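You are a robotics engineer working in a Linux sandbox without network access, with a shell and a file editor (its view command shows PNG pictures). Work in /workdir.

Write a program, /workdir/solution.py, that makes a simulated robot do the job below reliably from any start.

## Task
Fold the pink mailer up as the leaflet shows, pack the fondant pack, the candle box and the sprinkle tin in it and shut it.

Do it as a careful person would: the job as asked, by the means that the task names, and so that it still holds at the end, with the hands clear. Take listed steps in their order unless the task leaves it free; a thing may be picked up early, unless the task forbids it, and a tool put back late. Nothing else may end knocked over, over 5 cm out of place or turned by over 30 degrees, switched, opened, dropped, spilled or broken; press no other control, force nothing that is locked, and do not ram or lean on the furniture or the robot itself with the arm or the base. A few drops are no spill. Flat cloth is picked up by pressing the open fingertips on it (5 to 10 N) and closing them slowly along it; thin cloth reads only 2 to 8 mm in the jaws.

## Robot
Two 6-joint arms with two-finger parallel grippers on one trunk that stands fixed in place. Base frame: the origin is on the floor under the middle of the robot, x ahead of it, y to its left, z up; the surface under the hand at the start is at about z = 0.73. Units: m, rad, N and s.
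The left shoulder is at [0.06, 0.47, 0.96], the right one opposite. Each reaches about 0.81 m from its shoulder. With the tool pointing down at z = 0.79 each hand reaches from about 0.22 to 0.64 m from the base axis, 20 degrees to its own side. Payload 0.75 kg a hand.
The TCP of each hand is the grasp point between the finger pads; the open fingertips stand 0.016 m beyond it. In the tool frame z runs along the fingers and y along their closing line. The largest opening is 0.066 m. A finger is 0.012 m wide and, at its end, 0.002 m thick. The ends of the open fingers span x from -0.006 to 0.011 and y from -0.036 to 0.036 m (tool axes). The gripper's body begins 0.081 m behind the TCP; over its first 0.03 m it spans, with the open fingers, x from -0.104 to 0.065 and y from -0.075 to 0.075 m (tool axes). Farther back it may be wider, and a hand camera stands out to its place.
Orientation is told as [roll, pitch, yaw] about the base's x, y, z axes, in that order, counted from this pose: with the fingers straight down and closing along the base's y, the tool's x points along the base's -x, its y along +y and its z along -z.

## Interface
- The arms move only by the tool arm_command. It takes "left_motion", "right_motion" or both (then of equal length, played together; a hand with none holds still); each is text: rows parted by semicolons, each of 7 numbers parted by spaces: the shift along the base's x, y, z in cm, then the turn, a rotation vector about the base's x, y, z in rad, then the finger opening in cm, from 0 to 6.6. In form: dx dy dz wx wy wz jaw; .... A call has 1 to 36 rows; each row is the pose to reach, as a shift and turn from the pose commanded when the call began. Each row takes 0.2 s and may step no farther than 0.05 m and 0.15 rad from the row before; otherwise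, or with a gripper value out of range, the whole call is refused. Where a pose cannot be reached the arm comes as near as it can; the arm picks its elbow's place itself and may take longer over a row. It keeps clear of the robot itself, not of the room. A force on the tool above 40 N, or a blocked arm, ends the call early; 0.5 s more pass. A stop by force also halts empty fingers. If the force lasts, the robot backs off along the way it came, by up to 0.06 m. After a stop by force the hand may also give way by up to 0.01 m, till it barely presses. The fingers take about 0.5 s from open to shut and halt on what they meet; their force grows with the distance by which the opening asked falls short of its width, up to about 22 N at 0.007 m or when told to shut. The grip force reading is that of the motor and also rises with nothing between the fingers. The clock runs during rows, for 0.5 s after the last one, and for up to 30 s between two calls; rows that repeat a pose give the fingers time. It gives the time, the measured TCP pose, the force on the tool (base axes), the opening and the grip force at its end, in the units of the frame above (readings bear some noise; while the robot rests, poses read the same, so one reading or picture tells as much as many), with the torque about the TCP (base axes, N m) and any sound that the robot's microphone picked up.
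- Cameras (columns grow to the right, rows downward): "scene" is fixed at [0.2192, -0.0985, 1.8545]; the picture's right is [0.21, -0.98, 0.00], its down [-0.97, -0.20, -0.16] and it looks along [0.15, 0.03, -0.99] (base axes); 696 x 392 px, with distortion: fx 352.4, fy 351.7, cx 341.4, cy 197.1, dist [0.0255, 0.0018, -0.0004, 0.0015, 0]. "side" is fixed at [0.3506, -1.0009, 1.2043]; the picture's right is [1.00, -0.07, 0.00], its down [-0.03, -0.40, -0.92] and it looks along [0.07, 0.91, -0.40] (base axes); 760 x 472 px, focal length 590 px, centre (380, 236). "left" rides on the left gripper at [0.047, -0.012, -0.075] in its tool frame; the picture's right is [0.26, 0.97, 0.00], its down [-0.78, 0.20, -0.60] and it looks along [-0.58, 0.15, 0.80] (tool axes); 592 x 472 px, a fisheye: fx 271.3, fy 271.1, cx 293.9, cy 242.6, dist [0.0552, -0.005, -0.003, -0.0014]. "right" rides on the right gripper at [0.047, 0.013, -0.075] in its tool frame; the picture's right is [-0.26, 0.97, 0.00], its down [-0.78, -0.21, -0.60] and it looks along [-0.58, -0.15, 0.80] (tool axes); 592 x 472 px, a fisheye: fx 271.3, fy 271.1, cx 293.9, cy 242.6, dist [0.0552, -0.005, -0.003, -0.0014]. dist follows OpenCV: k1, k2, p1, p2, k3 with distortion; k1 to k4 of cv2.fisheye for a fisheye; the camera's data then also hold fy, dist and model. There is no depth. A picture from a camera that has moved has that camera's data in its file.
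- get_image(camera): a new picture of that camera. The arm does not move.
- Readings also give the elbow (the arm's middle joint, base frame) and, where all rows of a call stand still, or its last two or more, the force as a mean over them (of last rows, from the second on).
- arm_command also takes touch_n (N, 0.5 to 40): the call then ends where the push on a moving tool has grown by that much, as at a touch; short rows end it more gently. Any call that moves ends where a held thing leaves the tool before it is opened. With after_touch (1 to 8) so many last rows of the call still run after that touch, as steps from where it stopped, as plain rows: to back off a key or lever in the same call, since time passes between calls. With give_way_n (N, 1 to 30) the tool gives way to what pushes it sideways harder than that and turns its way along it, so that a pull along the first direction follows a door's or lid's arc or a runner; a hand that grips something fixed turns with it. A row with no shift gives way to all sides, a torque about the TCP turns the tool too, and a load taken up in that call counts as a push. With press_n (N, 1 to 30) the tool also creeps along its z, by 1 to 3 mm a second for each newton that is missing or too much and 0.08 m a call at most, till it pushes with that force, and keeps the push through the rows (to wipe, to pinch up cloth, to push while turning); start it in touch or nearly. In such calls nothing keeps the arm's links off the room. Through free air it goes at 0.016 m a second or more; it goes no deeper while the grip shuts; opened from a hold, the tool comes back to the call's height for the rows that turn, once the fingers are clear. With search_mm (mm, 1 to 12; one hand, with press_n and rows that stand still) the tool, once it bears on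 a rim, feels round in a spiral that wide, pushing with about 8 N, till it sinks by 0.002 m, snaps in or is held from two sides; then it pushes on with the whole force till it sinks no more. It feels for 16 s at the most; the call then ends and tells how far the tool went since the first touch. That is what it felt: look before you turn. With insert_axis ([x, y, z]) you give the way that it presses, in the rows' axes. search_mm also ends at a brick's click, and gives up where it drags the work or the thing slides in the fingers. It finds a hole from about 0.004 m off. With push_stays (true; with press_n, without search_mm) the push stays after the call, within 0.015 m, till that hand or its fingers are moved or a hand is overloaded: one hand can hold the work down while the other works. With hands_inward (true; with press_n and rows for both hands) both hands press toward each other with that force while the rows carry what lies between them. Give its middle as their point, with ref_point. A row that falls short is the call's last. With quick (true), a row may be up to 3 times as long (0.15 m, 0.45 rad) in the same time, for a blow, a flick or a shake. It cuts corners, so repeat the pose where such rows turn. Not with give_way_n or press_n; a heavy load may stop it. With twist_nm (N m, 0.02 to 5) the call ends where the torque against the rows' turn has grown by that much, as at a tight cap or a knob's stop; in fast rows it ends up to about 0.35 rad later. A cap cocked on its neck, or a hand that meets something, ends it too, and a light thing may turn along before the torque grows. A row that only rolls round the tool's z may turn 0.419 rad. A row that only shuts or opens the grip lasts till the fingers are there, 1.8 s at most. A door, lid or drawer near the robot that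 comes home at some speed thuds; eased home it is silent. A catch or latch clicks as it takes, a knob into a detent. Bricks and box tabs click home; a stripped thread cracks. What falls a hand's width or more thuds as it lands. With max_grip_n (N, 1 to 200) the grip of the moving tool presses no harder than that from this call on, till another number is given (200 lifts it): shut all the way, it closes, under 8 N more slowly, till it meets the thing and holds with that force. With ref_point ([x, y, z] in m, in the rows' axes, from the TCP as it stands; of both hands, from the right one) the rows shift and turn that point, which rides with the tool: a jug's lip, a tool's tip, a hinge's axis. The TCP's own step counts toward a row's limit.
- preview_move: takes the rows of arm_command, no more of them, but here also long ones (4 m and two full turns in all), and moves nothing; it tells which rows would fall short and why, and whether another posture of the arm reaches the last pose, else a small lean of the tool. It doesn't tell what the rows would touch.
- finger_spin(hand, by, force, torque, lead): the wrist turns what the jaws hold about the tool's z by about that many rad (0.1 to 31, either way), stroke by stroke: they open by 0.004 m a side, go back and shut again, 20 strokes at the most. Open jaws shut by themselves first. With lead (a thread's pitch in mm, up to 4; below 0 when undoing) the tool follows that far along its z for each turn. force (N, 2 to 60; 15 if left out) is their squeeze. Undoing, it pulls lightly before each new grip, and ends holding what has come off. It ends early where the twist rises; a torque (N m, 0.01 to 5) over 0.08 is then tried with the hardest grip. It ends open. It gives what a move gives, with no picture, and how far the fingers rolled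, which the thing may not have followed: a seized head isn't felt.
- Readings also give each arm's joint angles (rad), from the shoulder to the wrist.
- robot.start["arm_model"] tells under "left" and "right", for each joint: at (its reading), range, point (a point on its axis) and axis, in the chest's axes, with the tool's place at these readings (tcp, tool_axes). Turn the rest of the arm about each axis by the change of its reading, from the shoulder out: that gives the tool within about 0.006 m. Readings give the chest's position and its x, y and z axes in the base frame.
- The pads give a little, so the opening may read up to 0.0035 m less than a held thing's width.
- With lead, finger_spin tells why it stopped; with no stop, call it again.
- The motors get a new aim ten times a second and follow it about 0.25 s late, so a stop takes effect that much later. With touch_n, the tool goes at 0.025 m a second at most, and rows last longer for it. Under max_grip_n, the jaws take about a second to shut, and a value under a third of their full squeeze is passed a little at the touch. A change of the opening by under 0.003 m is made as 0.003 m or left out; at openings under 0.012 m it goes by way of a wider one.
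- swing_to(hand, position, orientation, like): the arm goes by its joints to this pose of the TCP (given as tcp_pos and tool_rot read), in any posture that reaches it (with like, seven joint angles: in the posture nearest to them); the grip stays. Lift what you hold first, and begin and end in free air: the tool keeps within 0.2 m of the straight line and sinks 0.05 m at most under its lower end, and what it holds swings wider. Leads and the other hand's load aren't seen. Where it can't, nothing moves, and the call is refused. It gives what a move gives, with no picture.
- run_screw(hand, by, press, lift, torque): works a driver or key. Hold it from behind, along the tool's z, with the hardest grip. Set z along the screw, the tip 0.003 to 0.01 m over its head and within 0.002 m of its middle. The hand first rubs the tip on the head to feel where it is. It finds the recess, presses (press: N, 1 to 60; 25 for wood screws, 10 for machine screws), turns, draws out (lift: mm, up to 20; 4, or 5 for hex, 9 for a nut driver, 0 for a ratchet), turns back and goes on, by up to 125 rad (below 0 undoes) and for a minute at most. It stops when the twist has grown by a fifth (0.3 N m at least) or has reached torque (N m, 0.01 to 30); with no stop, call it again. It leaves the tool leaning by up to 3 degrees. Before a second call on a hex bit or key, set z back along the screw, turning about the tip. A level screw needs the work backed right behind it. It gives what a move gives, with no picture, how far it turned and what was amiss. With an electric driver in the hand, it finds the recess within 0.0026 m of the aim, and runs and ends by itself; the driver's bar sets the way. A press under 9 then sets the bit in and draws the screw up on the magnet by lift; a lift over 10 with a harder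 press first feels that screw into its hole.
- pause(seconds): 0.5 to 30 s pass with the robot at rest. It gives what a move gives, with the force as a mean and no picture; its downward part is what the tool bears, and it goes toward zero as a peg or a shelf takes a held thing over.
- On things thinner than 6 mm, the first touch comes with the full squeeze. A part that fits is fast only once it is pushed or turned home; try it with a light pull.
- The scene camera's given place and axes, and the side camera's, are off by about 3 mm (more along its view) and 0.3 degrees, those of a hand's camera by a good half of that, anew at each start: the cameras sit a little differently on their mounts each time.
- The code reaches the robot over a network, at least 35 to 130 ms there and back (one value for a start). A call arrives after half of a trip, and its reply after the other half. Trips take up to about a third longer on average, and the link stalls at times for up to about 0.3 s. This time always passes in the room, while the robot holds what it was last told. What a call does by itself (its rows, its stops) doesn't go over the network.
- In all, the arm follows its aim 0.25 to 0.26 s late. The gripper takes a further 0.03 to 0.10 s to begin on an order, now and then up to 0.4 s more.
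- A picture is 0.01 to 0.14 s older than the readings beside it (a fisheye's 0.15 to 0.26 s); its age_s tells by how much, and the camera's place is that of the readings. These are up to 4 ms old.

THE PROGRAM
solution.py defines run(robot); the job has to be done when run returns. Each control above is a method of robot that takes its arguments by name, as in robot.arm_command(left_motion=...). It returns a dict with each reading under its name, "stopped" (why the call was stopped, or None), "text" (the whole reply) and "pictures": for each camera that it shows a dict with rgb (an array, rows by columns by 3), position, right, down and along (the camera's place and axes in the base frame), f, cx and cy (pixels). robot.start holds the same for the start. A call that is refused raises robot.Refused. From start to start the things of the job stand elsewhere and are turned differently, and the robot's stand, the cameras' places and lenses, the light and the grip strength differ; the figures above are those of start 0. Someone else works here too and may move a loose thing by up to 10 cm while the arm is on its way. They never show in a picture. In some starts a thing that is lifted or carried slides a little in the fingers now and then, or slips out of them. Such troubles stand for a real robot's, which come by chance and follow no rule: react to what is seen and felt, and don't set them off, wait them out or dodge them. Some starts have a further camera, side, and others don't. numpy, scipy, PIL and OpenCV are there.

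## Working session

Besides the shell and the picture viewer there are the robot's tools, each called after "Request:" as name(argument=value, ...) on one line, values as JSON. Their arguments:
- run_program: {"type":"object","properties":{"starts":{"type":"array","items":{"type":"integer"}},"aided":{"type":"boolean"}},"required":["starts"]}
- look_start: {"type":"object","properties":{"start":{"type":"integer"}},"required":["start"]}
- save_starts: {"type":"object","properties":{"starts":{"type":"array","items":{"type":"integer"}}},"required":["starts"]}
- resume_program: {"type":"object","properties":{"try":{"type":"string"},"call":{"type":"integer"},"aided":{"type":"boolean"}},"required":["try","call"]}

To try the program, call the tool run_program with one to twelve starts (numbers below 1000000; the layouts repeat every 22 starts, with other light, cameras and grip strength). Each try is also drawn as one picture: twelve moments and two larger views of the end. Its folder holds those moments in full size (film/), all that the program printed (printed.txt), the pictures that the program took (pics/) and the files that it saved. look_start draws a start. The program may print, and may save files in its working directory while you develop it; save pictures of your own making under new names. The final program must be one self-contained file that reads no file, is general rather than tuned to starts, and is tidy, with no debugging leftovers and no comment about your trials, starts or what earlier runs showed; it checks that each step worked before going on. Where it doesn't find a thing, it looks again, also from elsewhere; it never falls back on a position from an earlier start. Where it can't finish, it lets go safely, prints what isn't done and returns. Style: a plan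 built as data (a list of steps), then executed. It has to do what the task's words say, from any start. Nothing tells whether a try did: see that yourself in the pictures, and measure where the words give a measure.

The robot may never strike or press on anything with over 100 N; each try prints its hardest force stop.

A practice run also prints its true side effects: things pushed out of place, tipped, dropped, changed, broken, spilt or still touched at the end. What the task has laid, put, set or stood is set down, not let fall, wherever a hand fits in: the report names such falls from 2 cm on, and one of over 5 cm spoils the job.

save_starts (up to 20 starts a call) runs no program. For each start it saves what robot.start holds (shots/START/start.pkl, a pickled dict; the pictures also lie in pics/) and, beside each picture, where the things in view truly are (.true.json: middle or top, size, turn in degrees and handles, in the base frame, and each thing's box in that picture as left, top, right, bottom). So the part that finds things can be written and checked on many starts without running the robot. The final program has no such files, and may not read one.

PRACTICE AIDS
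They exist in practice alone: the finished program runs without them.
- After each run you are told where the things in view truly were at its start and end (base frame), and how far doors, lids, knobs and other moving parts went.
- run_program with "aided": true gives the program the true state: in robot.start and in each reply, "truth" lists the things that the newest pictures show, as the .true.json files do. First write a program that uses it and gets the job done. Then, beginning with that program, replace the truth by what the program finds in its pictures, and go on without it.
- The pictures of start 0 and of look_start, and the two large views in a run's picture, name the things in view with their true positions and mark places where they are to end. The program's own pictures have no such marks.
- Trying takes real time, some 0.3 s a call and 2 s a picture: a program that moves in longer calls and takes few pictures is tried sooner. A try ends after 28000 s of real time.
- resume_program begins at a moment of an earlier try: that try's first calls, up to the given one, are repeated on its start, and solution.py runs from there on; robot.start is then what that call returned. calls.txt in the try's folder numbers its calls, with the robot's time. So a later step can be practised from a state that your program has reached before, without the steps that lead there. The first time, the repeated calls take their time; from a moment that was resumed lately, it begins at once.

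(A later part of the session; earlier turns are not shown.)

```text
truly, parts that move: pink mailer left back ear turns from 90 (shut) to 0 (open) degrees: 0 at the start, -5 to 154.4 on the way, 89.5 at the end; pink mailer back wall turns from 90 (shut) to 0 (open) degrees: -0 at the start, -0 to 138 on the way, 91 at the end; pink mailer left outer wall turns from 90 (shut) to 0 (open) degrees: -0 at the start, -0.3 to 90.4 on the way, 89.6 at the end; pink mailer left wall top turns from 90 (shut) to 0 (open) degrees: 0 at the start, -0.3 to 98.1 on the way, 93.8 at the end; pink mailer left lid wing turns from 90 (shut) to 0 (open) degrees: 0 at the start, -28.2 to 157.9 on the way, 93.6 at the end; pink mailer lid turns from 90 (shut) to 0 (open) degrees: -0 at the start, -7.6 to 91.3 on the way, 91.1 at the end; pink mailer left inner wall turns from 90 (shut) to 0 (open) degrees: 0 at the start, 0 to 109.8 on the way, 85.6 at the end; pink mailer left front ear turns from 90 (shut) to 0 (open) degrees: -0 at the start, -12.1 to 164.7 on the way, 89.5 at the end
lift the front wall: the card is not bent far enough
pack the candle box: the left arm stopped short (stopped in row 4 (left hand): the held thing left the tool; the commanded pose is now the measured one)
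The mailer is packed and shut.

start 231: the program ran to its end; ended at 1576 s after 657 calls; force stops 3, the hardest at 40 N; side effects: none; picture: runs/077_start231/film.png
truly, at the start (base frame, m): pink mailer middle [0.4, -0.264, 0.731], turned -132.0 degrees; fondant pack middle [0.331, 0.174, 0.746], turned 109.0 degrees; pink mailer inside top [0.403, -0.266, 0.733], turned -132.0 degrees; candle box middle [0.249, 0.137, 0.746], turned 118.0 degrees; sprinkle tin middle [0.413, 0.21, 0.746], turned 114.0 degrees; goods board middle [0.331, 0.174, 0.734], turned 114.0 degrees; pink mailer front wall middle [0.329, -0.201, 0.731], turned to 0.0 degrees (shut 90.0, open 0.0); pink mailer left front ear middle [0.407, -0.114, 0.731], turned to -0.0 degrees (shut 90.0, open 0.0); pink mailer left outer wall middle [0.486, -0.166, 0.731], turned to -0.0 degrees (shut 90.0, open 0.0); pink mailer right front ear middle [0.252, -0.288, 0.731], turned to -0.0 degrees (shut 90.0, open 0.0); pink mailer left wall top middle [0.513, -0.137, 0.731], turned to 0.0 degrees (shut 90.0, open 0.0); pink mailer back wall middle [0.472, -0.327, 0.731], turned to -0.0 degrees (shut 90.0, open 0.0); pink mailer right outer wall middle [0.314, -0.361, 0.731], turned to -0.0 degrees (shut 90.0, open 0.0); pink mailer left back ear middle [0.548, -0.239, 0.731], turned to 0.0 degrees (shut 90.0, open 0.0); pink mailer left inner wall middle [0.539, -0.107, 0.731], turned to 0.0 degrees (shut 90.0, open 0.0); pink mailer right wall top middle [0.287, -0.391, 0.731], turned to 0.0 degrees (shut 90.0, open 0.0)
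truly, at the end (base frame, m): pink mailer middle [0.329, -0.162, 0.731], turned -96.0 degrees; fondant pack middle [0.334, -0.193, 0.741], turned 175.0 degrees; pink mailer inside top [0.333, -0.163, 0.733], turned -96.0 degrees; candle box middle [0.341, -0.134, 0.741], turned -5.0 degrees; sprinkle tin middle [0.345, -0.163, 0.758], turned 109.0 degrees; goods board middle [0.333, 0.173, 0.734], turned 114.0 degrees; pink mailer right wall top middle [0.319, -0.252, 0.804], turned to 93.9 degrees (shut 90.0, open 0.0); pink mailer right outer wall middle [0.319, -0.255, 0.768], turned to 89.6 degrees (shut 90.0, open 0.0); pink mailer right front ear middle [0.287, -0.248, 0.767], turned to 89.5 degrees (shut 90.0, open 0.0); pink mailer right inner wall middle [0.32, -0.248, 0.768], turned to 85.5 degrees (shut 90.0, open 0.0); pink mailer right back ear middle [0.351, -0.255, 0.766], turned to 89.5 degrees (shut 90.0, open 0.0); pink mailer right lid wing middle [0.322, -0.241, 0.775], turned to 95.4 degrees (shut 90.0, open 0.0); pink mailer left wall top middle [0.338, -0.072, 0.804], turned to 93.9 degrees (shut 90.0, open 0.0); pink mailer left front ear middle [0.305, -0.069, 0.767], turned to 89.5 degrees (shut 90.0, open 0.0); pink mailer left outer wall middle [0.339, -0.069, 0.768], turned to 89.6 degrees (shut 90.0, open 0.0); pink mailer left inner wall middle [0.338, -0.076, 0.768], turned to 85.5 degrees (shut 90.0, open 0.0)
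truly, parts that move: pink mailer front wall turns from 90 (shut) to 0 (open) degrees: 0 at the start, 0 to 142.7 on the way, 89.3 at the end; pink mailer left front ear turns from 90 (shut) to 0 (open) degrees: -0 at the start, -13.3 to 164.7 on the way, 89.5 at the end; pink mailer left outer wall turns from 90 (shut) to 0 (open) degrees: -0 at the start, -0.3 to 90.4 on the way, 89.6 at the end; pink mailer right front ear turns from 90 (shut) to 0 (open) degrees: -0 at the start, -13.3 to 160.2 on the way, 89.5 at the end; pink mailer left wall top turns from 90 (shut) to 0 (open) degrees: 0 at the start, -0.3 to 98 on the way, 93.9 at the end; pink mailer back wall turns from 90 (shut) to 0 (open) degrees: -0 at the start, -0 to 138.3 on the way, 91 at the end; pink mailer right outer wall turns from 90 (shut) to 0 (open) degrees: -0 at the start, -0 to 90.4 on the way, 89.6 at the end; pink mailer left back ear turns from 90 (shut) to 0 (open) degrees: 0 at the start, -5.4 to 154.9 on the way, 89.5 at the end
lift the front wall: the card is not bent far enough
roll the right wall over: the tabs of the right wall were not heard to click home
roll the right wall over: the right hand meets too much force
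pack the candle box: the left arm stopped short (stopped in row 8 (left hand): the held thing left the tool; the commanded pose is now the measured one)
The mailer is packed and shut.
```

```bash
cd /workdir; ls runs/077_start231 runs/077_start231/film; python3 - <<'E'
from PIL import Image, ImageDraw
import glob
ds=sorted(glob.glob('/workdir/runs/077_*')); M=Image.new('RGB',(4*400,3*225))
for k,d in enumerate(ds):
    f=sorted(glob.glob(d+'/film/*'))
    im=Image.open(d+'/film.png').crop((960,410,1280,590)).resize((400,225),Image.LANCZOS); ImageDraw.Draw(im).text((5,5),d[-3:],fill='yellow'); M.paste(im,(k%4*400,k//4*225))
M.save('/workdir/v/a.png')
E
for r in 223 228 229 231; do echo $r; grep -v "arm_command$\|get_image$\|pause$\|swing_to$" runs/077_start$r/calls.txt | head; grep swing runs/077_start$r/calls.txt | awk '{printf "%s@%s ",$1,$2}'; echo; done
```

```text
runs/077_start231:
calls.txt
film
film.png
pics
printed.txt
solution.py

runs/077_start231/film:
00_0s.png
01_81s.png
02_253s.png
03_471s.png
04_628s.png
05_840s.png
06_1020s.png
07_1101s.png
08_1189s.png
09_1278s.png
10_1425s.png
11_1576s.png
223
1@1.0 3@5.1 4@5.8 6@8.8 19@20.5 30@35.0 97@181.5 110@210.8 255@565.7 296@657.6 547@1275.8 549@1278.3 565@1325.2 567@1330.8 568@1331.5 571@1339.3 
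228
1@0.8 3@4.8 4@5.5 6@8.7 19@21.4 30@37.9 80@154.8 209@472.9 278@621.4 434@1008.7 438@1018.5 588@1412.2 591@1420.6 592@1421.3 595@1429.1 
229
1@0.8 3@4.2 4@4.9 6@9.3 19@23.7 30@41.7 41@59.2 113@233.6 265@592.4 309@687.1 557@1329.8 573@1376.9 575@1382.3 576@1383.1 579@1390.8 
231
1@0.8 3@3.8 4@4.5 6@8.7 20@23.7 31@43.4 82@160.9 229@513.2 279@618.0 281@621.7 283@624.6 284@625.3 287@634.1 288@634.9 290@639.4 292@643.2 303@696.3 343@777.5 501@1166.1 511@1188.9 650@1559.1 653@1567.4 654@1568.2 657@1576.0 
```

View /workdir/v/a.png

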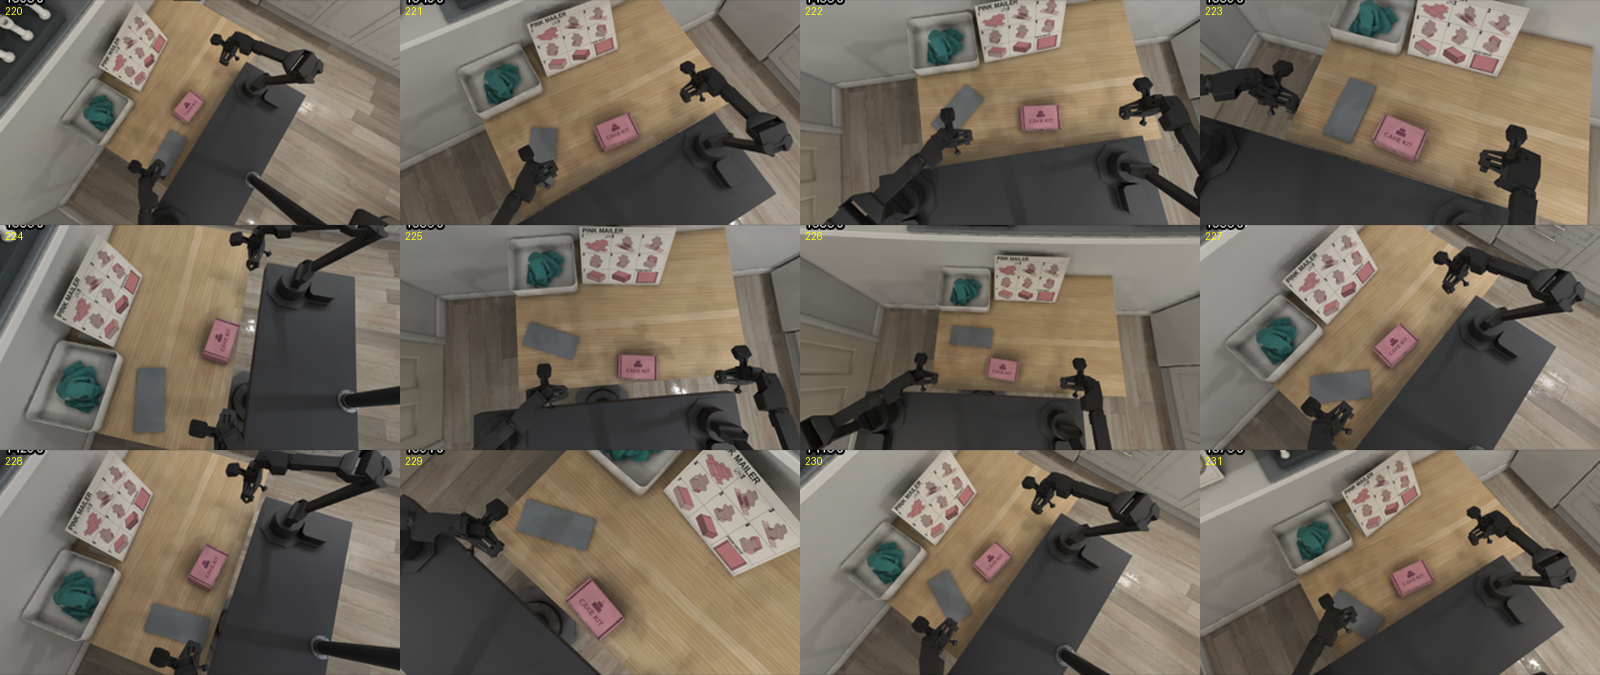

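```bash
cd /workdir && md5sum solution.py final_077.py && wc -l solution.py && ls runs | tail -20 && grep -nE "open\(|pickle|truth|imwrite|np\.load|np\.save" solution.py | head
```

```text
8f92288f0f82d8fda7ccf8ee7b6af239  solution.py
8f92288f0f82d8fda7ccf8ee7b6af239  final_077.py
1815 solution.py
076_start165
076_start167
076_start168
076_start169
076_start170
076_start171
076_start172
076_start173
077_start220
077_start221
077_start222
077_start223
077_start224
077_start225
077_start226
077_start227
077_start228
077_start229
077_start230
077_start231
```

Request:
run_program(starts=[232,233,234,235,236,237,238,239,240,241], aided=false)

```text
start 232: the program ran to its end; ended at 1301 s after 541 calls; force stops 0; side effects: none; picture: runs/078_start232/film.png
truly, at the start (base frame, m): pink mailer middle [0.366, -0.31, 0.731], turned -75.0 degrees; fondant pack middle [0.463, 0.101, 0.746], turned -112.0 degrees; pink mailer inside top [0.369, -0.309, 0.733], turned -75.0 degrees; candle box middle [0.549, 0.074, 0.746], turned -103.0 degrees; sprinkle tin middle [0.377, 0.127, 0.746], turned -107.0 degrees; pink mailer left outer wall middle [0.331, -0.185, 0.731], turned to -0.0 degrees (shut 90.0, open 0.0); pink mailer left wall top middle [0.32, -0.147, 0.731], turned to 0.0 degrees (shut 90.0, open 0.0); pink mailer left back ear middle [0.425, -0.173, 0.731], turned to 0.0 degrees (shut 90.0, open 0.0); pink mailer left front ear middle [0.244, -0.223, 0.731], turned to -0.0 degrees (shut 90.0, open 0.0); pink mailer back wall middle [0.458, -0.285, 0.731], turned to -0.0 degrees (shut 90.0, open 0.0); pink mailer front wall middle [0.274, -0.336, 0.731], turned to 0.0 degrees (shut 90.0, open 0.0); pink mailer left inner wall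 middle [0.31, -0.109, 0.731], turned to 0.0 degrees (shut 90.0, open 0.0); pink mailer left lid wing middle [0.519, -0.155, 0.731], turned to 0.0 degrees (shut 90.0, open 0.0); pink mailer lid middle [0.548, -0.26, 0.731], turned to -0.0 degrees (shut 90.0, open 0.0); pink mailer right outer wall middle [0.4, -0.436, 0.731], turned to -0.0 degrees (shut 90.0, open 0.0); pink mailer right back ear middle [0.487, -0.398, 0.731], turned to 0.0 degrees (shut 90.0, open 0.0)
truly, at the end (base frame, m): pink mailer middle [0.329, -0.179, 0.731], turned -98.0 degrees; fondant pack middle [0.337, -0.212, 0.741], turned -7.0 degrees; pink mailer inside top [0.333, -0.18, 0.733], turned -98.0 degrees; candle box middle [0.339, -0.149, 0.741], turned -15.0 degrees; sprinkle tin middle [0.343, -0.18, 0.758], turned -103.0 degrees; pink mailer right wall top middle [0.317, -0.269, 0.804], turned to 94.6 degrees (shut 90.0, open 0.0); pink mailer right outer wall middle [0.316, -0.272, 0.768], turned to 89.7 degrees (shut 90.0, open 0.0); pink mailer right front ear middle [0.284, -0.264, 0.767], turned to 89.5 degrees (shut 90.0, open 0.0); pink mailer right inner wall middle [0.317, -0.265, 0.768], turned to 84.8 degrees (shut 90.0, open 0.0); pink mailer right back ear middle [0.348, -0.273, 0.766], turned to 89.5 degrees (shut 90.0, open 0.0); pink mailer right lid wing middle [0.32, -0.258, 0.775], turned to 95.4 degrees (shut 90.0, open 0.0); goods board middle [0.463, 0.1, 0.734], turned -107.0 degrees; pink mailer left wall top middle [0.342, -0.09, 0.804], turned to 92.0 degrees (shut 90.0, open 0.0); pink mailer left front ear middle [0.309, -0.086, 0.767], turned to 89.5 degrees (shut 90.0, open 0.0); pink mailer lid middle [0.33, -0.179, 0.802], turned to 91.0 degrees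 (shut 90.0, open 0.0); pink mailer left outer wall middle [0.343, -0.087, 0.768], turned to 89.6 degrees (shut 90.0, open 0.0)
truly, parts that move: pink mailer left outer wall turns from 90 (shut) to 0 (open) degrees: -0 at the start, -0.2 to 90.4 on the way, 89.6 at the end; pink mailer left wall top turns from 90 (shut) to 0 (open) degrees: 0 at the start, -0.3 to 98.1 on the way, 92 at the end; pink mailer left back ear turns from 90 (shut) to 0 (open) degrees: 0 at the start, -5.4 to 153 on the way, 89.5 at the end; pink mailer left front ear turns from 90 (shut) to 0 (open) degrees: -0 at the start, -11.6 to 164.2 on the way, 89.5 at the end; pink mailer back wall turns from 90 (shut) to 0 (open) degrees: -0 at the start, -0 to 138.3 on the way, 91 at the end; pink mailer front wall turns from 90 (shut) to 0 (open) degrees: 0 at the start, 0 to 141.9 on the way, 89.3 at the end; pink mailer left inner wall turns from 90 (shut) to 0 (open) degrees: 0 at the start, 0 to 108.4 on the way, 87.4 at the end; pink mailer left lid wing turns from 90 (shut) to 0 (open) degrees: 0 at the start, -28.9 to 160.4 on the way, 95.2 at the end
The mailer is packed and shut.

start 233: the program ran to its end; ended at 1409 s after 583 calls; force stops 1, the hardest at 40 N; side effects: none; picture: runs/078_start233/film.png
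truly, at the start (base frame, m): pink mailer middle [0.347, -0.303, 0.731], turned -79.0 degrees; fondant pack middle [0.486, 0.041, 0.746], turned -162.0 degrees; pink mailer inside top [0.351, -0.302, 0.733], turned -79.0 degrees; candle box middle [0.521, -0.042, 0.746], turned -153.0 degrees; sprinkle tin middle [0.451, 0.124, 0.746], turned -157.0 degrees; pink mailer back wall middle [0.441, -0.284, 0.731], turned to -0.0 degrees (shut 90.0, open 0.0); pink mailer front wall middle [0.254, -0.322, 0.731], turned to 0.0 degrees (shut 90.0, open 0.0); pink mailer left outer wall middle [0.321, -0.175, 0.731], turned to -0.0 degrees (shut 90.0, open 0.0); pink mailer left back ear middle [0.416, -0.17, 0.731], turned to 0.0 degrees (shut 90.0, open 0.0); pink mailer left front ear middle [0.232, -0.207, 0.731], turned to -0.0 degrees (shut 90.0, open 0.0); pink mailer right outer wall middle [0.373, -0.43, 0.731], turned to -0.0 degrees (shut 90.0, open 0.0); pink mailer left wall top middle [0.313, -0.136, 0.731], turned to 0.0 degrees (shut 90.0, open 0.0); pink mailer right back ear middle [0.462, -0.398, 0.731], turned to 0.0 degrees (shut 90.0, open 0.0); pink mailer right front ear middle [0.278, -0.436, 0.731], turned to -0.0 degrees (shut 90.0, open 0.0); pink mailer lid middle [0.533, -0.265, 0.731], turned to -0.0 degrees (shut 90.0, open 0.0); pink mailer right wall top middle [0.38, -0.469, 0.731], turned to 0.0 degrees (shut 90.0, open 0.0)
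truly, at the end (base frame, m): pink mailer middle [0.339, -0.173, 0.732], turned -97.0 degrees; fondant pack middle [0.348, -0.206, 0.741], turned 174.0 degrees; pink mailer inside top [0.343, -0.174, 0.733], turned -97.0 degrees; candle box middle [0.35, -0.139, 0.741], turned 173.0 degrees; sprinkle tin middle [0.359, -0.178, 0.758], turned -160.0 degrees; pink mailer right wall top middle [0.329, -0.263, 0.804], turned to 94.5 degrees (shut 90.0, open 0.0); pink mailer right outer wall middle [0.328, -0.266, 0.768], turned to 89.7 degrees (shut 90.0, open 0.0); pink mailer right front ear middle [0.296, -0.259, 0.767], turned to 89.5 degrees (shut 90.0, open 0.0); pink mailer right inner wall middle [0.329, -0.259, 0.768], turned to 84.9 degrees (shut 90.0, open 0.0); pink mailer right lid wing middle [0.332, -0.253, 0.775], turned to 94.9 degrees (shut 90.0, open 0.0); pink mailer right back ear middle [0.361, -0.267, 0.766], turned to 89.5 degrees (shut 90.0, open 0.0); pink mailer left wall top middle [0.35, -0.084, 0.804], turned to 94.8 degrees (shut 90.0, open 0.0); goods board middle [0.485, 0.041, 0.734], turned -157.0 degrees; pink mailer left front ear middle [0.317, -0.08, 0.767], turned to 89.5 degrees (shut 90.0, open 0.0); pink mailer left outer wall middle [0.35, -0.081, 0.768], turned to 89.7 degrees (shut 90.0, open 0.0); pink mailer lid middle [0.339, -0.173, 0.802], turned to 91.1 degrees (shut 90.0, open 0.0)
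truly, parts that move: pink mailer back wall turns from 90 (shut) to 0 (open) degrees: -0 at the start, -0 to 138.2 on the way, 91 at the end; pink mailer front wall turns from 90 (shut) to 0 (open) degrees: 0 at the start, 0 to 142.6 on the way, 89.3 at the end; pink mailer left outer wall turns from 90 (shut) to 0 (open) degrees: -0 at the start, -0.3 to 90.4 on the way, 89.7 at the end; pink mailer left back ear turns from 90 (shut) to 0 (open) degrees: 0 at the start, -5.2 to 154.7 on the way, 89.5 at the end; pink mailer left front ear turns from 90 (shut) to 0 (open) degrees: -0 at the start, -13 to 164.4 on the way, 89.5 at the end; pink mailer right outer wall turns from 90 (shut) to 0 (open) degrees: -0 at the start, -0.2 to 90.4 on the way, 89.7 at the end; pink mailer left wall top turns from 90 (shut) to 0 (open) degrees: 0 at the start, -0.3 to 98.2 on the way, 94.8 at the end; pink mailer right back ear turns from 90 (shut) to 0 (open) degrees: 0 at the start, -0.9 to 156.2 on the way, 89.5 at the end
lift the front wall: the card is not bent far enough
The mailer is packed and shut.

start 234: the program ran to its end; ended at 1454 s after 624 calls; force stops 0; side effects: none; picture: runs/078_start234/film.png
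truly, at the start (base frame, m): pink mailer middle [0.28, -0.275, 0.731], turned -84.0 degrees; fondant pack middle [0.364, 0.151, 0.746], turned -134.0 degrees; pink mailer inside top [0.284, -0.275, 0.733], turned -84.0 degrees; candle box middle [0.434, 0.095, 0.746], turned -125.0 degrees; sprinkle tin middle [0.293, 0.207, 0.746], turned -129.0 degrees; pink mailer right lid wing middle [0.48, -0.364, 0.731], turned to 0.0 degrees (shut 90.0, open 0.0); goods board middle [0.364, 0.151, 0.734], turned -129.0 degrees; pink mailer right back ear middle [0.387, -0.381, 0.731], turned to 0.0 degrees (shut 90.0, open 0.0); pink mailer lid middle [0.469, -0.255, 0.731], turned to -0.0 degrees (shut 90.0, open 0.0); pink mailer back wall middle [0.376, -0.265, 0.731], turned to -0.0 degrees (shut 90.0, open 0.0); pink mailer tuck flap middle [0.558, -0.245, 0.731], turned to -0.0 degrees (shut 90.0, open 0.0); pink mailer right outer wall middle [0.294, -0.405, 0.731], turned to -0.0 degrees (shut 90.0, open 0.0); pink mailer right wall top middle [0.299, -0.444, 0.731], turned to 0.0 degrees (shut 90.0, open 0.0); pink mailer left inner wall middle [0.258, -0.067, 0.731], turned to 0.0 degrees (shut 90.0, open 0.0); pink mailer left lid wing middle [0.457, -0.146, 0.731], turned to 0.0 degrees (shut 90.0, open 0.0); pink mailer right inner wall middle [0.303, -0.483, 0.731], turned to 0.0 degrees (shut 90.0, open 0.0)
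truly, at the end (base frame, m): pink mailer middle [0.33, -0.163, 0.731], turned -97.0 degrees; fondant pack middle [0.338, -0.197, 0.741], turned -7.0 degrees; pink mailer inside top [0.334, -0.163, 0.733], turned -97.0 degrees; candle box middle [0.345, -0.133, 0.741], turned -5.0 degrees; sprinkle tin middle [0.343, -0.167, 0.758], turned -51.0 degrees; goods board middle [0.364, 0.151, 0.734], turned -129.0 degrees; pink mailer right wall top middle [0.319, -0.252, 0.804], turned to 94.0 degrees (shut 90.0, open 0.0); pink mailer right outer wall middle [0.318, -0.255, 0.768], turned to 89.6 degrees (shut 90.0, open 0.0); pink mailer right front ear middle [0.286, -0.248, 0.767], turned to 89.5 degrees (shut 90.0, open 0.0); pink mailer right inner wall middle [0.319, -0.248, 0.768], turned to 85.4 degrees (shut 90.0, open 0.0); pink mailer right back ear middle [0.351, -0.256, 0.766], turned to 89.5 degrees (shut 90.0, open 0.0); pink mailer right lid wing middle [0.322, -0.241, 0.775], turned to 95.6 degrees (shut 90.0, open 0.0); pink mailer left wall top middle [0.342, -0.073, 0.804], turned to 93.9 degrees (shut 90.0, open 0.0); pink mailer left front ear middle [0.309, -0.069, 0.767], turned to 90.0 degrees (shut 90.0, open 0.0); pink mailer left outer wall middle [0.342, -0.07, 0.768], turned to 89.7 degrees (shut 90.0, open 0.0); pink mailer left inner wall middle [0.341, -0.077, 0.768], turned to 85.5 degrees (shut 90.0, open 0.0)
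truly, parts that move: pink mailer right lid wing turns from 90 (shut) to 0 (open) degrees: 0 at the start, -1.5 to 161.1 on the way, 95.6 at the end; pink mailer right back ear turns from 90 (shut) to 0 (open) degrees: 0 at the start, -1.1 to 155.6 on the way, 89.5 at the end; pink mailer lid turns from 90 (shut) to 0 (open) degrees: -0 at the start, -7 to 91.3 on the way, 91.1 at the end; pink mailer back wall turns from 90 (shut) to 0 (open) degrees: -0 at the start, -0 to 137.1 on the way, 91 at the end; pink mailer tuck flap turns from 90 (shut) to 0 (open) degrees: -0 at the start, -0 to 139.6 on the way, 88.6 at the end; pink mailer right outer wall turns from 90 (shut) to 0 (open) degrees: -0 at the start, -0 to 90.4 on the way, 89.6 at the end; pink mailer right wall top turns from 90 (shut) to 0 (open) degrees: 0 at the start, -1.2 to 95 on the way, 94 at the end; pink mailer left inner wall turns from 90 (shut) to 0 (open) degrees: 0 at the start, 0 to 110.3 on the way, 85.5 at the end
lift the back wall: the card is not bent far enough
lift the front wall: the card is not bent far enough
pack the candle box: the candle box does not stay where it is seen
The mailer is packed and shut.

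start 235: the program ran to its end; ended at 1378 s after 569 calls; force stops 0; side effects: none; picture: runs/078_start235/film.png
truly, at the start (base frame, m): pink mailer middle [0.419, -0.211, 0.731], turned -110.0 degrees; fondant pack middle [0.554, 0.167, 0.746], turned 11.0 degrees; pink mailer inside top [0.423, -0.212, 0.733], turned -110.0 degrees; candle box middle [0.53, 0.253, 0.746], turned 20.0 degrees; sprinkle tin middle [0.579, 0.08, 0.746], turned 16.0 degrees; pink mailer front wall middle [0.329, -0.179, 0.731], turned to 0.0 degrees (shut 90.0, open 0.0); pink mailer left front ear middle [0.369, -0.07, 0.731], turned to -0.0 degrees (shut 90.0, open 0.0); pink mailer right front ear middle [0.291, -0.289, 0.731], turned to -0.0 degrees (shut 90.0, open 0.0); pink mailer left outer wall middle [0.462, -0.089, 0.731], turned to -0.0 degrees (shut 90.0, open 0.0); pink mailer left inner wall middle [0.489, -0.014, 0.731], turned to 0.0 degrees (shut 90.0, open 0.0); pink mailer left wall top middle [0.476, -0.051, 0.731], turned to 0.0 degrees (shut 90.0, open 0.0); pink mailer right outer wall middle [0.375, -0.334, 0.731], turned to -0.0 degrees (shut 90.0, open 0.0); goods board middle [0.554, 0.167, 0.734], turned 16.0 degrees; pink mailer back wall middle [0.509, -0.243, 0.731], turned to -0.0 degrees (shut 90.0, open 0.0); pink mailer right wall top middle [0.362, -0.371, 0.731], turned to 0.0 degrees (shut 90.0, open 0.0); pink mailer left back ear middle [0.547, -0.133, 0.731], turned to 0.0 degrees (shut 90.0, open 0.0)
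truly, at the end (base frame, m): pink mailer middle [0.337, -0.177, 0.731], turned -99.0 degrees; fondant pack middle [0.349, -0.209, 0.741], turned -8.0 degrees; pink mailer inside top [0.341, -0.177, 0.733], turned -99.0 degrees; candle box middle [0.346, -0.147, 0.741], turned -9.0 degrees; sprinkle tin middle [0.353, -0.181, 0.758], turned 10.0 degrees; pink mailer right wall top middle [0.323, -0.266, 0.804], turned to 94.1 degrees (shut 90.0, open 0.0); pink mailer right outer wall middle [0.323, -0.269, 0.768], turned to 89.6 degrees (shut 90.0, open 0.0); pink mailer right front ear middle [0.291, -0.261, 0.767], turned to 89.5 degrees (shut 90.0, open 0.0); pink mailer right inner wall middle [0.324, -0.262, 0.768], turned to 85.3 degrees (shut 90.0, open 0.0); pink mailer right back ear middle [0.355, -0.27, 0.766], turned to 89.5 degrees (shut 90.0, open 0.0); pink mailer right lid wing middle [0.326, -0.255, 0.775], turned to 96.5 degrees (shut 90.0, open 0.0); pink mailer left wall top middle [0.35, -0.087, 0.804], turned to 94.1 degrees (shut 90.0, open 0.0); goods board middle [0.554, 0.167, 0.734], turned 16.0 degrees; pink mailer left front ear middle [0.318, -0.083, 0.767], turned to 89.5 degrees (shut 90.0, open 0.0); pink mailer lid middle [0.337, -0.177, 0.803], turned to 90.9 degrees (shut 90.0, open 0.0); pink mailer left outer wall middle [0.351, -0.084, 0.768], turned to 89.6 degrees (shut 90.0, open 0.0)
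truly, parts that move: pink mailer front wall turns from 90 (shut) to 0 (open) degrees: 0 at the start, 0 to 142.1 on the way, 89.3 at the end; pink mailer left front ear turns from 90 (shut) to 0 (open) degrees: -0 at the start, -12 to 164.9 on the way, 89.5 at the end; pink mailer right front ear turns from 90 (shut) to 0 (open) degrees: -0 at the start, -12 to 156.3 on the way, 89.5 at the end; pink mailer left outer wall turns from 90 (shut) to 0 (open) degrees: -0 at the start, -0.2 to 90.4 on the way, 89.6 at the end; pink mailer left inner wall turns from 90 (shut) to 0 (open) degrees: 0 at the start, 0 to 110.5 on the way, 85.4 at the end; pink mailer left wall top turns from 90 (shut) to 0 (open) degrees: 0 at the start, -0.2 to 98.2 on the way, 94.1 at the end; pink mailer right outer wall turns from 90 (shut) to 0 (open) degrees: -0 at the start, -0.1 to 90.4 on the way, 89.6 at the end; pink mailer back wall turns from 90 (shut) to 0 (open) degrees: -0 at the start, -0 to 137.5 on the way, 91 at the end
lift the back wall: the card is not bent far enough
lift the front wall: the card is not bent far enough
The mailer is packed and shut.

start 236: the program ran to its end; ended at 1422 s after 596 calls; force stops 0; side effects: none; picture: runs/078_start236/film.png
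truly, at the start (base frame, m): pink mailer middle [0.35, -0.341, 0.731], turned -96.0 degrees; fondant pack middle [0.426, 0.081, 0.746], turned -63.0 degrees; pink mailer inside top [0.354, -0.342, 0.733], turned -96.0 degrees; candle box middle [0.503, 0.129, 0.746], turned -54.0 degrees; sprinkle tin middle [0.35, 0.033, 0.746], turned -58.0 degrees; pink mailer back wall middle [0.445, -0.352, 0.731], turned to -0.0 degrees (shut 90.0, open 0.0); pink mailer right outer wall middle [0.336, -0.471, 0.731], turned to -0.0 degrees (shut 90.0, open 0.0); goods board middle [0.426, 0.081, 0.734], turned -58.0 degrees; pink mailer right back ear middle [0.431, -0.467, 0.731], turned to 0.0 degrees (shut 90.0, open 0.0); pink mailer front wall middle [0.255, -0.331, 0.731], turned to 0.0 degrees (shut 90.0, open 0.0); pink mailer left outer wall middle [0.364, -0.212, 0.731], turned to -0.0 degrees (shut 90.0, open 0.0); pink mailer left back ear middle [0.456, -0.236, 0.731], turned to 0.0 degrees (shut 90.0, open 0.0); pink mailer right wall top middle [0.332, -0.51, 0.731], turned to 0.0 degrees (shut 90.0, open 0.0); pink mailer right front ear middle [0.244, -0.447, 0.731], turned to -0.0 degrees (shut 90.0, open 0.0); pink mailer lid middle [0.538, -0.362, 0.731], turned to -0.0 degrees (shut 90.0, open 0.0); pink mailer left front ear middle [0.269, -0.216, 0.731], turned to -0.0 degrees (shut 90.0, open 0.0)
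truly, at the end (base frame, m): pink mailer middle [0.335, -0.177, 0.731], turned -97.0 degrees; fondant pack middle [0.344, -0.209, 0.741], turned -8.0 degrees; pink mailer inside top [0.339, -0.178, 0.733], turned -97.0 degrees; candle box middle [0.349, -0.145, 0.741], turned -7.0 degrees; sprinkle tin middle [0.355, -0.176, 0.758], turned 26.0 degrees; pink mailer right wall top middle [0.324, -0.267, 0.804], turned to 94.3 degrees (shut 90.0, open 0.0); goods board middle [0.428, 0.082, 0.734], turned -58.0 degrees; pink mailer right outer wall middle [0.324, -0.27, 0.768], turned to 89.7 degrees (shut 90.0, open 0.0); pink mailer right front ear middle [0.291, -0.263, 0.767], turned to 89.5 degrees (shut 90.0, open 0.0); pink mailer right inner wall middle [0.324, -0.263, 0.768], turned to 85.1 degrees (shut 90.0, open 0.0); pink mailer right lid wing middle [0.327, -0.257, 0.775], turned to 93.7 degrees (shut 90.0, open 0.0); pink mailer right back ear middle [0.356, -0.271, 0.766], turned to 89.5 degrees (shut 90.0, open 0.0); pink mailer left wall top middle [0.346, -0.088, 0.804], turned to 93.6 degrees (shut 90.0, open 0.0); pink mailer left front ear middle [0.313, -0.084, 0.767], turned to 90.0 degrees (shut 90.0, open 0.0); pink mailer left outer wall middle [0.346, -0.084, 0.768], turned to 89.7 degrees (shut 90.0, open 0.0); pink mailer lid middle [0.335, -0.177, 0.802], turned to 91.1 degrees (shut 90.0, open 0.0)
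truly, parts that move: pink mailer back wall turns from 90 (shut) to 0 (open) degrees: -0 at the start, -0 to 137.3 on the way, 91 at the end; pink mailer right outer wall turns from 90 (shut) to 0 (open) degrees: -0 at the start, -0 to 90.5 on the way, 89.7 at the end; pink mailer right back ear turns from 90 (shut) to 0 (open) degrees: 0 at the start, -1 to 157.5 on the way, 89.5 at the end; pink mailer front wall turns from 90 (shut) to 0 (open) degrees: 0 at the start, 0 to 143.6 on the way, 89.3 at the end; pink mailer left outer wall turns from 90 (shut) to 0 (open) degrees: -0 at the start, -0.5 to 90.3 on the way, 89.7 at the end; pink mailer left back ear turns from 90 (shut) to 0 (open) degrees: 0 at the start, -3.4 to 148.7 on the way, 89.5 at the end; pink mailer right wall top turns from 90 (shut) to 0 (open) degrees: 0 at the start, -1.4 to 95.1 on the way, 94.3 at the end; pink mailer right front ear turns from 90 (shut) to 0 (open) degrees: -0 at the start, -15.2 to 159.2 on the way, 89.5 at the end
lift the back wall: the card is not bent far enough
lift the front wall: the card is not bent far enough
The mailer is packed and shut.

start 237: the program ran to its end; ended at 1333 s after 540 calls; force stops 1, the hardest at 40 N; side effects: none; picture: runs/078_start237/film.png
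truly, at the start (base frame, m): pink mailer middle [0.359, -0.189, 0.731], turned -104.0 degrees; fondant pack middle [0.496, 0.236, 0.746], turned 124.0 degrees; pink mailer inside top [0.362, -0.19, 0.733], turned -104.0 degrees; candle box middle [0.426, 0.179, 0.746], turned 133.0 degrees; sprinkle tin middle [0.565, 0.293, 0.746], turned 129.0 degrees; goods board middle [0.496, 0.236, 0.734], turned 129.0 degrees; pink mailer front wall middle [0.266, -0.166, 0.731], turned to 0.0 degrees (shut 90.0, open 0.0); pink mailer left front ear middle [0.295, -0.054, 0.731], turned to -0.0 degrees (shut 90.0, open 0.0); pink mailer left outer wall middle [0.39, -0.063, 0.731], turned to -0.0 degrees (shut 90.0, open 0.0); pink mailer left wall top middle [0.399, -0.024, 0.731], turned to 0.0 degrees (shut 90.0, open 0.0); pink mailer back wall middle [0.451, -0.212, 0.731], turned to -0.0 degrees (shut 90.0, open 0.0); pink mailer left back ear middle [0.478, -0.099, 0.731], turned to 0.0 degrees (shut 90.0, open 0.0); pink mailer right front ear middle [0.239, -0.28, 0.731], turned to -0.0 degrees (shut 90.0, open 0.0); pink mailer left inner wall middle [0.409, 0.014, 0.731], turned to 0.0 degrees (shut 90.0, open 0.0); pink mailer right outer wall middle [0.327, -0.315, 0.731], turned to -0.0 degrees (shut 90.0, open 0.0); pink mailer right back ear middle [0.422, -0.325, 0.731], turned to 0.0 degrees (shut 90.0, open 0.0)
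truly, at the end (base frame, m): pink mailer middle [0.321, -0.181, 0.731], turned -98.0 degrees; fondant pack middle [0.329, -0.211, 0.741], turned 171.0 degrees; pink mailer inside top [0.325, -0.182, 0.733], turned -98.0 degrees; candle box middle [0.337, -0.15, 0.741], turned -8.0 degrees; sprinkle tin middle [0.34, -0.181, 0.758], turned 107.0 degrees; pink mailer right wall top middle [0.309, -0.27, 0.804], turned to 94.2 degrees (shut 90.0, open 0.0); pink mailer right outer wall middle [0.309, -0.274, 0.768], turned to 89.7 degrees (shut 90.0, open 0.0); pink mailer right front ear middle [0.276, -0.266, 0.767], turned to 89.5 degrees (shut 90.0, open 0.0); pink mailer right inner wall middle [0.309, -0.267, 0.768], turned to 85.2 degrees (shut 90.0, open 0.0); pink mailer right lid wing middle [0.312, -0.26, 0.775], turned to 95.4 degrees (shut 90.0, open 0.0); pink mailer right back ear middle [0.341, -0.275, 0.766], turned to 89.5 degrees (shut 90.0, open 0.0); goods board middle [0.497, 0.235, 0.734], turned 129.0 degrees; pink mailer left wall top middle [0.334, -0.092, 0.804], turned to 94.1 degrees (shut 90.0, open 0.0); pink mailer lid middle [0.322, -0.181, 0.802], turned to 91.2 degrees (shut 90.0, open 0.0); pink mailer left front ear middle [0.301, -0.087, 0.767], turned to 89.5 degrees (shut 90.0, open 0.0); pink mailer left outer wall middle [0.334, -0.088, 0.768], turned to 89.6 degrees (shut 90.0, open 0.0)
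truly, parts that move: pink mailer front wall turns from 90 (shut) to 0 (open) degrees: 0 at the start, 0 to 143.6 on the way, 89.4 at the end; pink mailer left front ear turns from 90 (shut) to 0 (open) degrees: -0 at the start, -15.4 to 164.1 on the way, 89.5 at the end; pink mailer left outer wall turns from 90 (shut) to 0 (open) degrees: -0 at the start, -0.2 to 90.4 on the way, 89.6 at the end; pink mailer left wall top turns from 90 (shut) to 0 (open) degrees: 0 at the start, -0.3 to 98.1 on the way, 94.1 at the end; pink mailer back wall turns from 90 (shut) to 0 (open) degrees: -0 at the start, -0 to 138.4 on the way, 91 at the end; pink mailer left back ear turns from 90 (shut) to 0 (open) degrees: 0 at the start, -5.6 to 150.3 on the way, 89.5 at the end; pink mailer right front ear turns from 90 (shut) to 0 (open) degrees: -0 at the start, -15.4 to 156.1 on the way, 89.5 at the end; pink mailer left inner wall turns from 90 (shut) to 0 (open) degrees: 0 at the start, 0 to 109.2 on the way, 85.4 at the end
lift the front wall: the card is not bent far enough
The mailer is packed and shut.

start 238: the program ran to its end; ended at 1438 s after 582 calls; force stops 3, the hardest at 46 N; side effects: none; picture: runs/078_start238/film.png
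truly, at the start (base frame, m): pink mailer middle [0.309, -0.138, 0.731], turned -59.0 degrees; fondant pack middle [0.425, 0.257, 0.746], turned -151.0 degrees; pink mailer inside top [0.313, -0.136, 0.733], turned -59.0 degrees; candle box middle [0.476, 0.183, 0.746], turned -142.0 degrees; sprinkle tin middle [0.374, 0.332, 0.746], turned -146.0 degrees; pink mailer back wall middle [0.392, -0.089, 0.731], turned to -0.0 degrees (shut 90.0, open 0.0); pink mailer left back ear middle [0.33, 0.011, 0.731], turned to 0.0 degrees (shut 90.0, open 0.0); pink mailer left outer wall middle [0.243, -0.026, 0.731], turned to -0.0 degrees (shut 90.0, open 0.0); pink mailer lid middle [0.472, -0.04, 0.731], turned to -0.0 degrees (shut 90.0, open 0.0); pink mailer left lid wing middle [0.416, 0.053, 0.731], turned to 0.0 degrees (shut 90.0, open 0.0); pink mailer left wall top middle [0.222, 0.008, 0.731], turned to 0.0 degrees (shut 90.0, open 0.0); pink mailer right back ear middle [0.45, -0.189, 0.731], turned to 0.0 degrees (shut 90.0, open 0.0); pink mailer front wall middle [0.228, -0.186, 0.731], turned to 0.0 degrees (shut 90.0, open 0.0); pink mailer left inner wall middle [0.202, 0.042, 0.731], turned to 0.0 degrees (shut 90.0, open 0.0); pink mailer left front ear middle [0.169, -0.086, 0.731], turned to -0.0 degrees (shut 90.0, open 0.0); pink mailer right lid wing middle [0.528, -0.134, 0.731], turned to 0.0 degrees (shut 90.0, open 0.0)
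truly, at the end (base frame, m): pink mailer middle [0.334, -0.179, 0.732], turned -96.0 degrees; fondant pack middle [0.349, -0.21, 0.741], turned -6.0 degrees; pink mailer inside top [0.338, -0.179, 0.733], turned -96.0 degrees; candle box middle [0.35, -0.15, 0.741], turned -5.0 degrees; sprinkle tin middle [0.351, -0.18, 0.758], turned -164.0 degrees; goods board middle [0.425, 0.257, 0.734], turned -146.0 degrees; pink mailer right wall top middle [0.325, -0.269, 0.804], turned to 94.3 degrees (shut 90.0, open 0.0); pink mailer right outer wall middle [0.325, -0.272, 0.768], turned to 89.7 degrees (shut 90.0, open 0.0); pink mailer right front ear middle [0.292, -0.265, 0.767], turned to 89.5 degrees (shut 90.0, open 0.0); pink mailer right inner wall middle [0.326, -0.265, 0.768], turned to 85.2 degrees (shut 90.0, open 0.0); pink mailer right lid wing middle [0.328, -0.257, 0.775], turned to 98.3 degrees (shut 90.0, open 0.0); pink mailer right back ear middle [0.357, -0.272, 0.766], turned to 89.5 degrees (shut 90.0, open 0.0); pink mailer lid middle [0.335, -0.179, 0.802], turned to 91.1 degrees (shut 90.0, open 0.0); pink mailer left wall top middle [0.343, -0.089, 0.804], turned to 94.8 degrees (shut 90.0, open 0.0); pink mailer left front ear middle [0.311, -0.086, 0.767], turned to 89.5 degrees (shut 90.0, open 0.0); pink mailer left outer wall middle [0.344, -0.086, 0.768], turned to 89.7 degrees (shut 90.0, open 0.0)
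truly, parts that move: pink mailer back wall turns from 90 (shut) to 0 (open) degrees: -0 at the start, -0 to 136.3 on the way, 91 at the end; pink mailer left back ear turns from 90 (shut) to 0 (open) degrees: 0 at the start, -2.5 to 152.7 on the way, 89.5 at the end; pink mailer left outer wall turns from 90 (shut) to 0 (open) degrees: -0 at the start, -0.2 to 90.4 on the way, 89.7 at the end; pink mailer lid turns from 90 (shut) to 0 (open) degrees: -0 at the start, -7.4 to 91.3 on the way, 91.1 at the end; pink mailer left lid wing turns from 90 (shut) to 0 (open) degrees: 0 at the start, -27.6 to 164.1 on the way, 97.4 at the end; pink mailer left wall top turns from 90 (shut) to 0 (open) degrees: 0 at the start, -1.7 to 98.2 on the way, 94.8 at the end; pink mailer right back ear turns from 90 (shut) to 0 (open) degrees: 0 at the start, -1.2 to 153.8 on the way, 89.5 at the end; pink mailer front wall turns from 90 (shut) to 0 (open) degrees: 0 at the start, 0 to 141.9 on the way, 89.3 at the end
lift the front wall: the card is not bent far enough
lift the left edge: the card is not bent far enough
The mailer is packed and shut.

start 239: the program ran to its end; ended at 1366 s after 571 calls; force stops 0; side effects: none; picture: runs/078_start239/film.png
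truly, at the start (base frame, m): pink mailer middle [0.329, -0.326, 0.731], turned -100.0 degrees; fondant pack middle [0.432, 0.081, 0.746], turned -130.0 degrees; pink mailer inside top [0.332, -0.327, 0.733], turned -100.0 degrees; candle box middle [0.506, 0.03, 0.746], turned -121.0 degrees; sprinkle tin middle [0.358, 0.132, 0.746], turned -125.0 degrees; pink mailer lid middle [0.515, -0.359, 0.731], turned to -0.0 degrees (shut 90.0, open 0.0); pink mailer back wall middle [0.423, -0.343, 0.731], turned to -0.0 degrees (shut 90.0, open 0.0); pink mailer right lid wing middle [0.496, -0.466, 0.731], turned to 0.0 degrees (shut 90.0, open 0.0); pink mailer left lid wing middle [0.534, -0.251, 0.731], turned to 0.0 degrees (shut 90.0, open 0.0); pink mailer right back ear middle [0.401, -0.457, 0.731], turned to 0.0 degrees (shut 90.0, open 0.0); pink mailer left back ear middle [0.441, -0.228, 0.731], turned to 0.0 degrees (shut 90.0, open 0.0); pink mailer tuck flap middle [0.604, -0.374, 0.731], turned to -0.0 degrees (shut 90.0, open 0.0); pink mailer right outer wall middle [0.306, -0.454, 0.731], turned to -0.0 degrees (shut 90.0, open 0.0); pink mailer left outer wall middle [0.351, -0.198, 0.731], turned to -0.0 degrees (shut 90.0, open 0.0); pink mailer right wall top middle [0.299, -0.493, 0.731], turned to 0.0 degrees (shut 90.0, open 0.0); pink mailer left wall top middle [0.358, -0.159, 0.731], turned to 0.0 degrees (shut 90.0, open 0.0)
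truly, at the end (base frame, m): pink mailer middle [0.327, -0.176, 0.731], turned -98.0 degrees; fondant pack middle [0.334, -0.207, 0.741], turned -7.0 degrees; pink mailer inside top [0.331, -0.177, 0.733], turned -98.0 degrees; candle box middle [0.339, -0.141, 0.741], turned 173.0 degrees; sprinkle tin middle [0.344, -0.176, 0.758], turned -49.0 degrees; pink mailer right wall top middle [0.315, -0.266, 0.804], turned to 94.7 degrees (shut 90.0, open 0.0); pink mailer right outer wall middle [0.315, -0.269, 0.768], turned to 89.7 degrees (shut 90.0, open 0.0); pink mailer right front ear middle [0.283, -0.262, 0.767], turned to 89.5 degrees (shut 90.0, open 0.0); goods board middle [0.432, 0.081, 0.734], turned -124.0 degrees; pink mailer right inner wall middle [0.316, -0.262, 0.768], turned to 84.7 degrees (shut 90.0, open 0.0); pink mailer right lid wing middle [0.318, -0.256, 0.775], turned to 95.0 degrees (shut 90.0, open 0.0); pink mailer right back ear middle [0.347, -0.27, 0.766], turned to 89.5 degrees (shut 90.0, open 0.0); pink mailer left wall top middle [0.339, -0.087, 0.804], turned to 94.0 degrees (shut 90.0, open 0.0); pink mailer left front ear middle [0.306, -0.083, 0.767], turned to 89.9 degrees (shut 90.0, open 0.0); pink mailer left outer wall middle [0.339, -0.084, 0.768], turned to 89.7 degrees (shut 90.0, open 0.0); pink mailer lid middle [0.327, -0.177, 0.802], turned to 91.1 degrees (shut 90.0, open 0.0)
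truly, parts that move: pink mailer lid turns from 90 (shut) to 0 (open) degrees: -0 at the start, -7 to 91.3 on the way, 91.1 at the end; pink mailer back wall turns from 90 (shut) to 0 (open) degrees: -0 at the start, -0 to 137.3 on the way, 91 at the end; pink mailer right lid wing turns from 90 (shut) to 0 (open) degrees: 0 at the start, -1.5 to 160.1 on the way, 95 at the end; pink mailer left lid wing turns from 90 (shut) to 0 (open) degrees: 0 at the start, -31.2 to 167.8 on the way, 100.3 at the end; pink mailer right back ear turns from 90 (shut) to 0 (open) degrees: 0 at the start, -1 to 156.8 on the way, 89.5 at the end; pink mailer left back ear turns from 90 (shut) to 0 (open) degrees: 0 at the start, -4 to 151.7 on the way, 89.5 at the end; pink mailer tuck flap turns from 90 (shut) to 0 (open) degrees: -0 at the start, -0 to 138.7 on the way, 88.6 at the end; pink mailer right outer wall turns from 90 (shut) to 0 (open) degrees: -0 at the start, -0 to 90.4 on the way, 89.7 at the end
lift the front wall: the card is not bent far enough
fold the left wing: the card is not bent far enough
The mailer is packed and shut.

start 240: the program ran to its end; ended at 1320 s after 557 calls; force stops 0; side effects: none; picture: runs/078_start240/film.png
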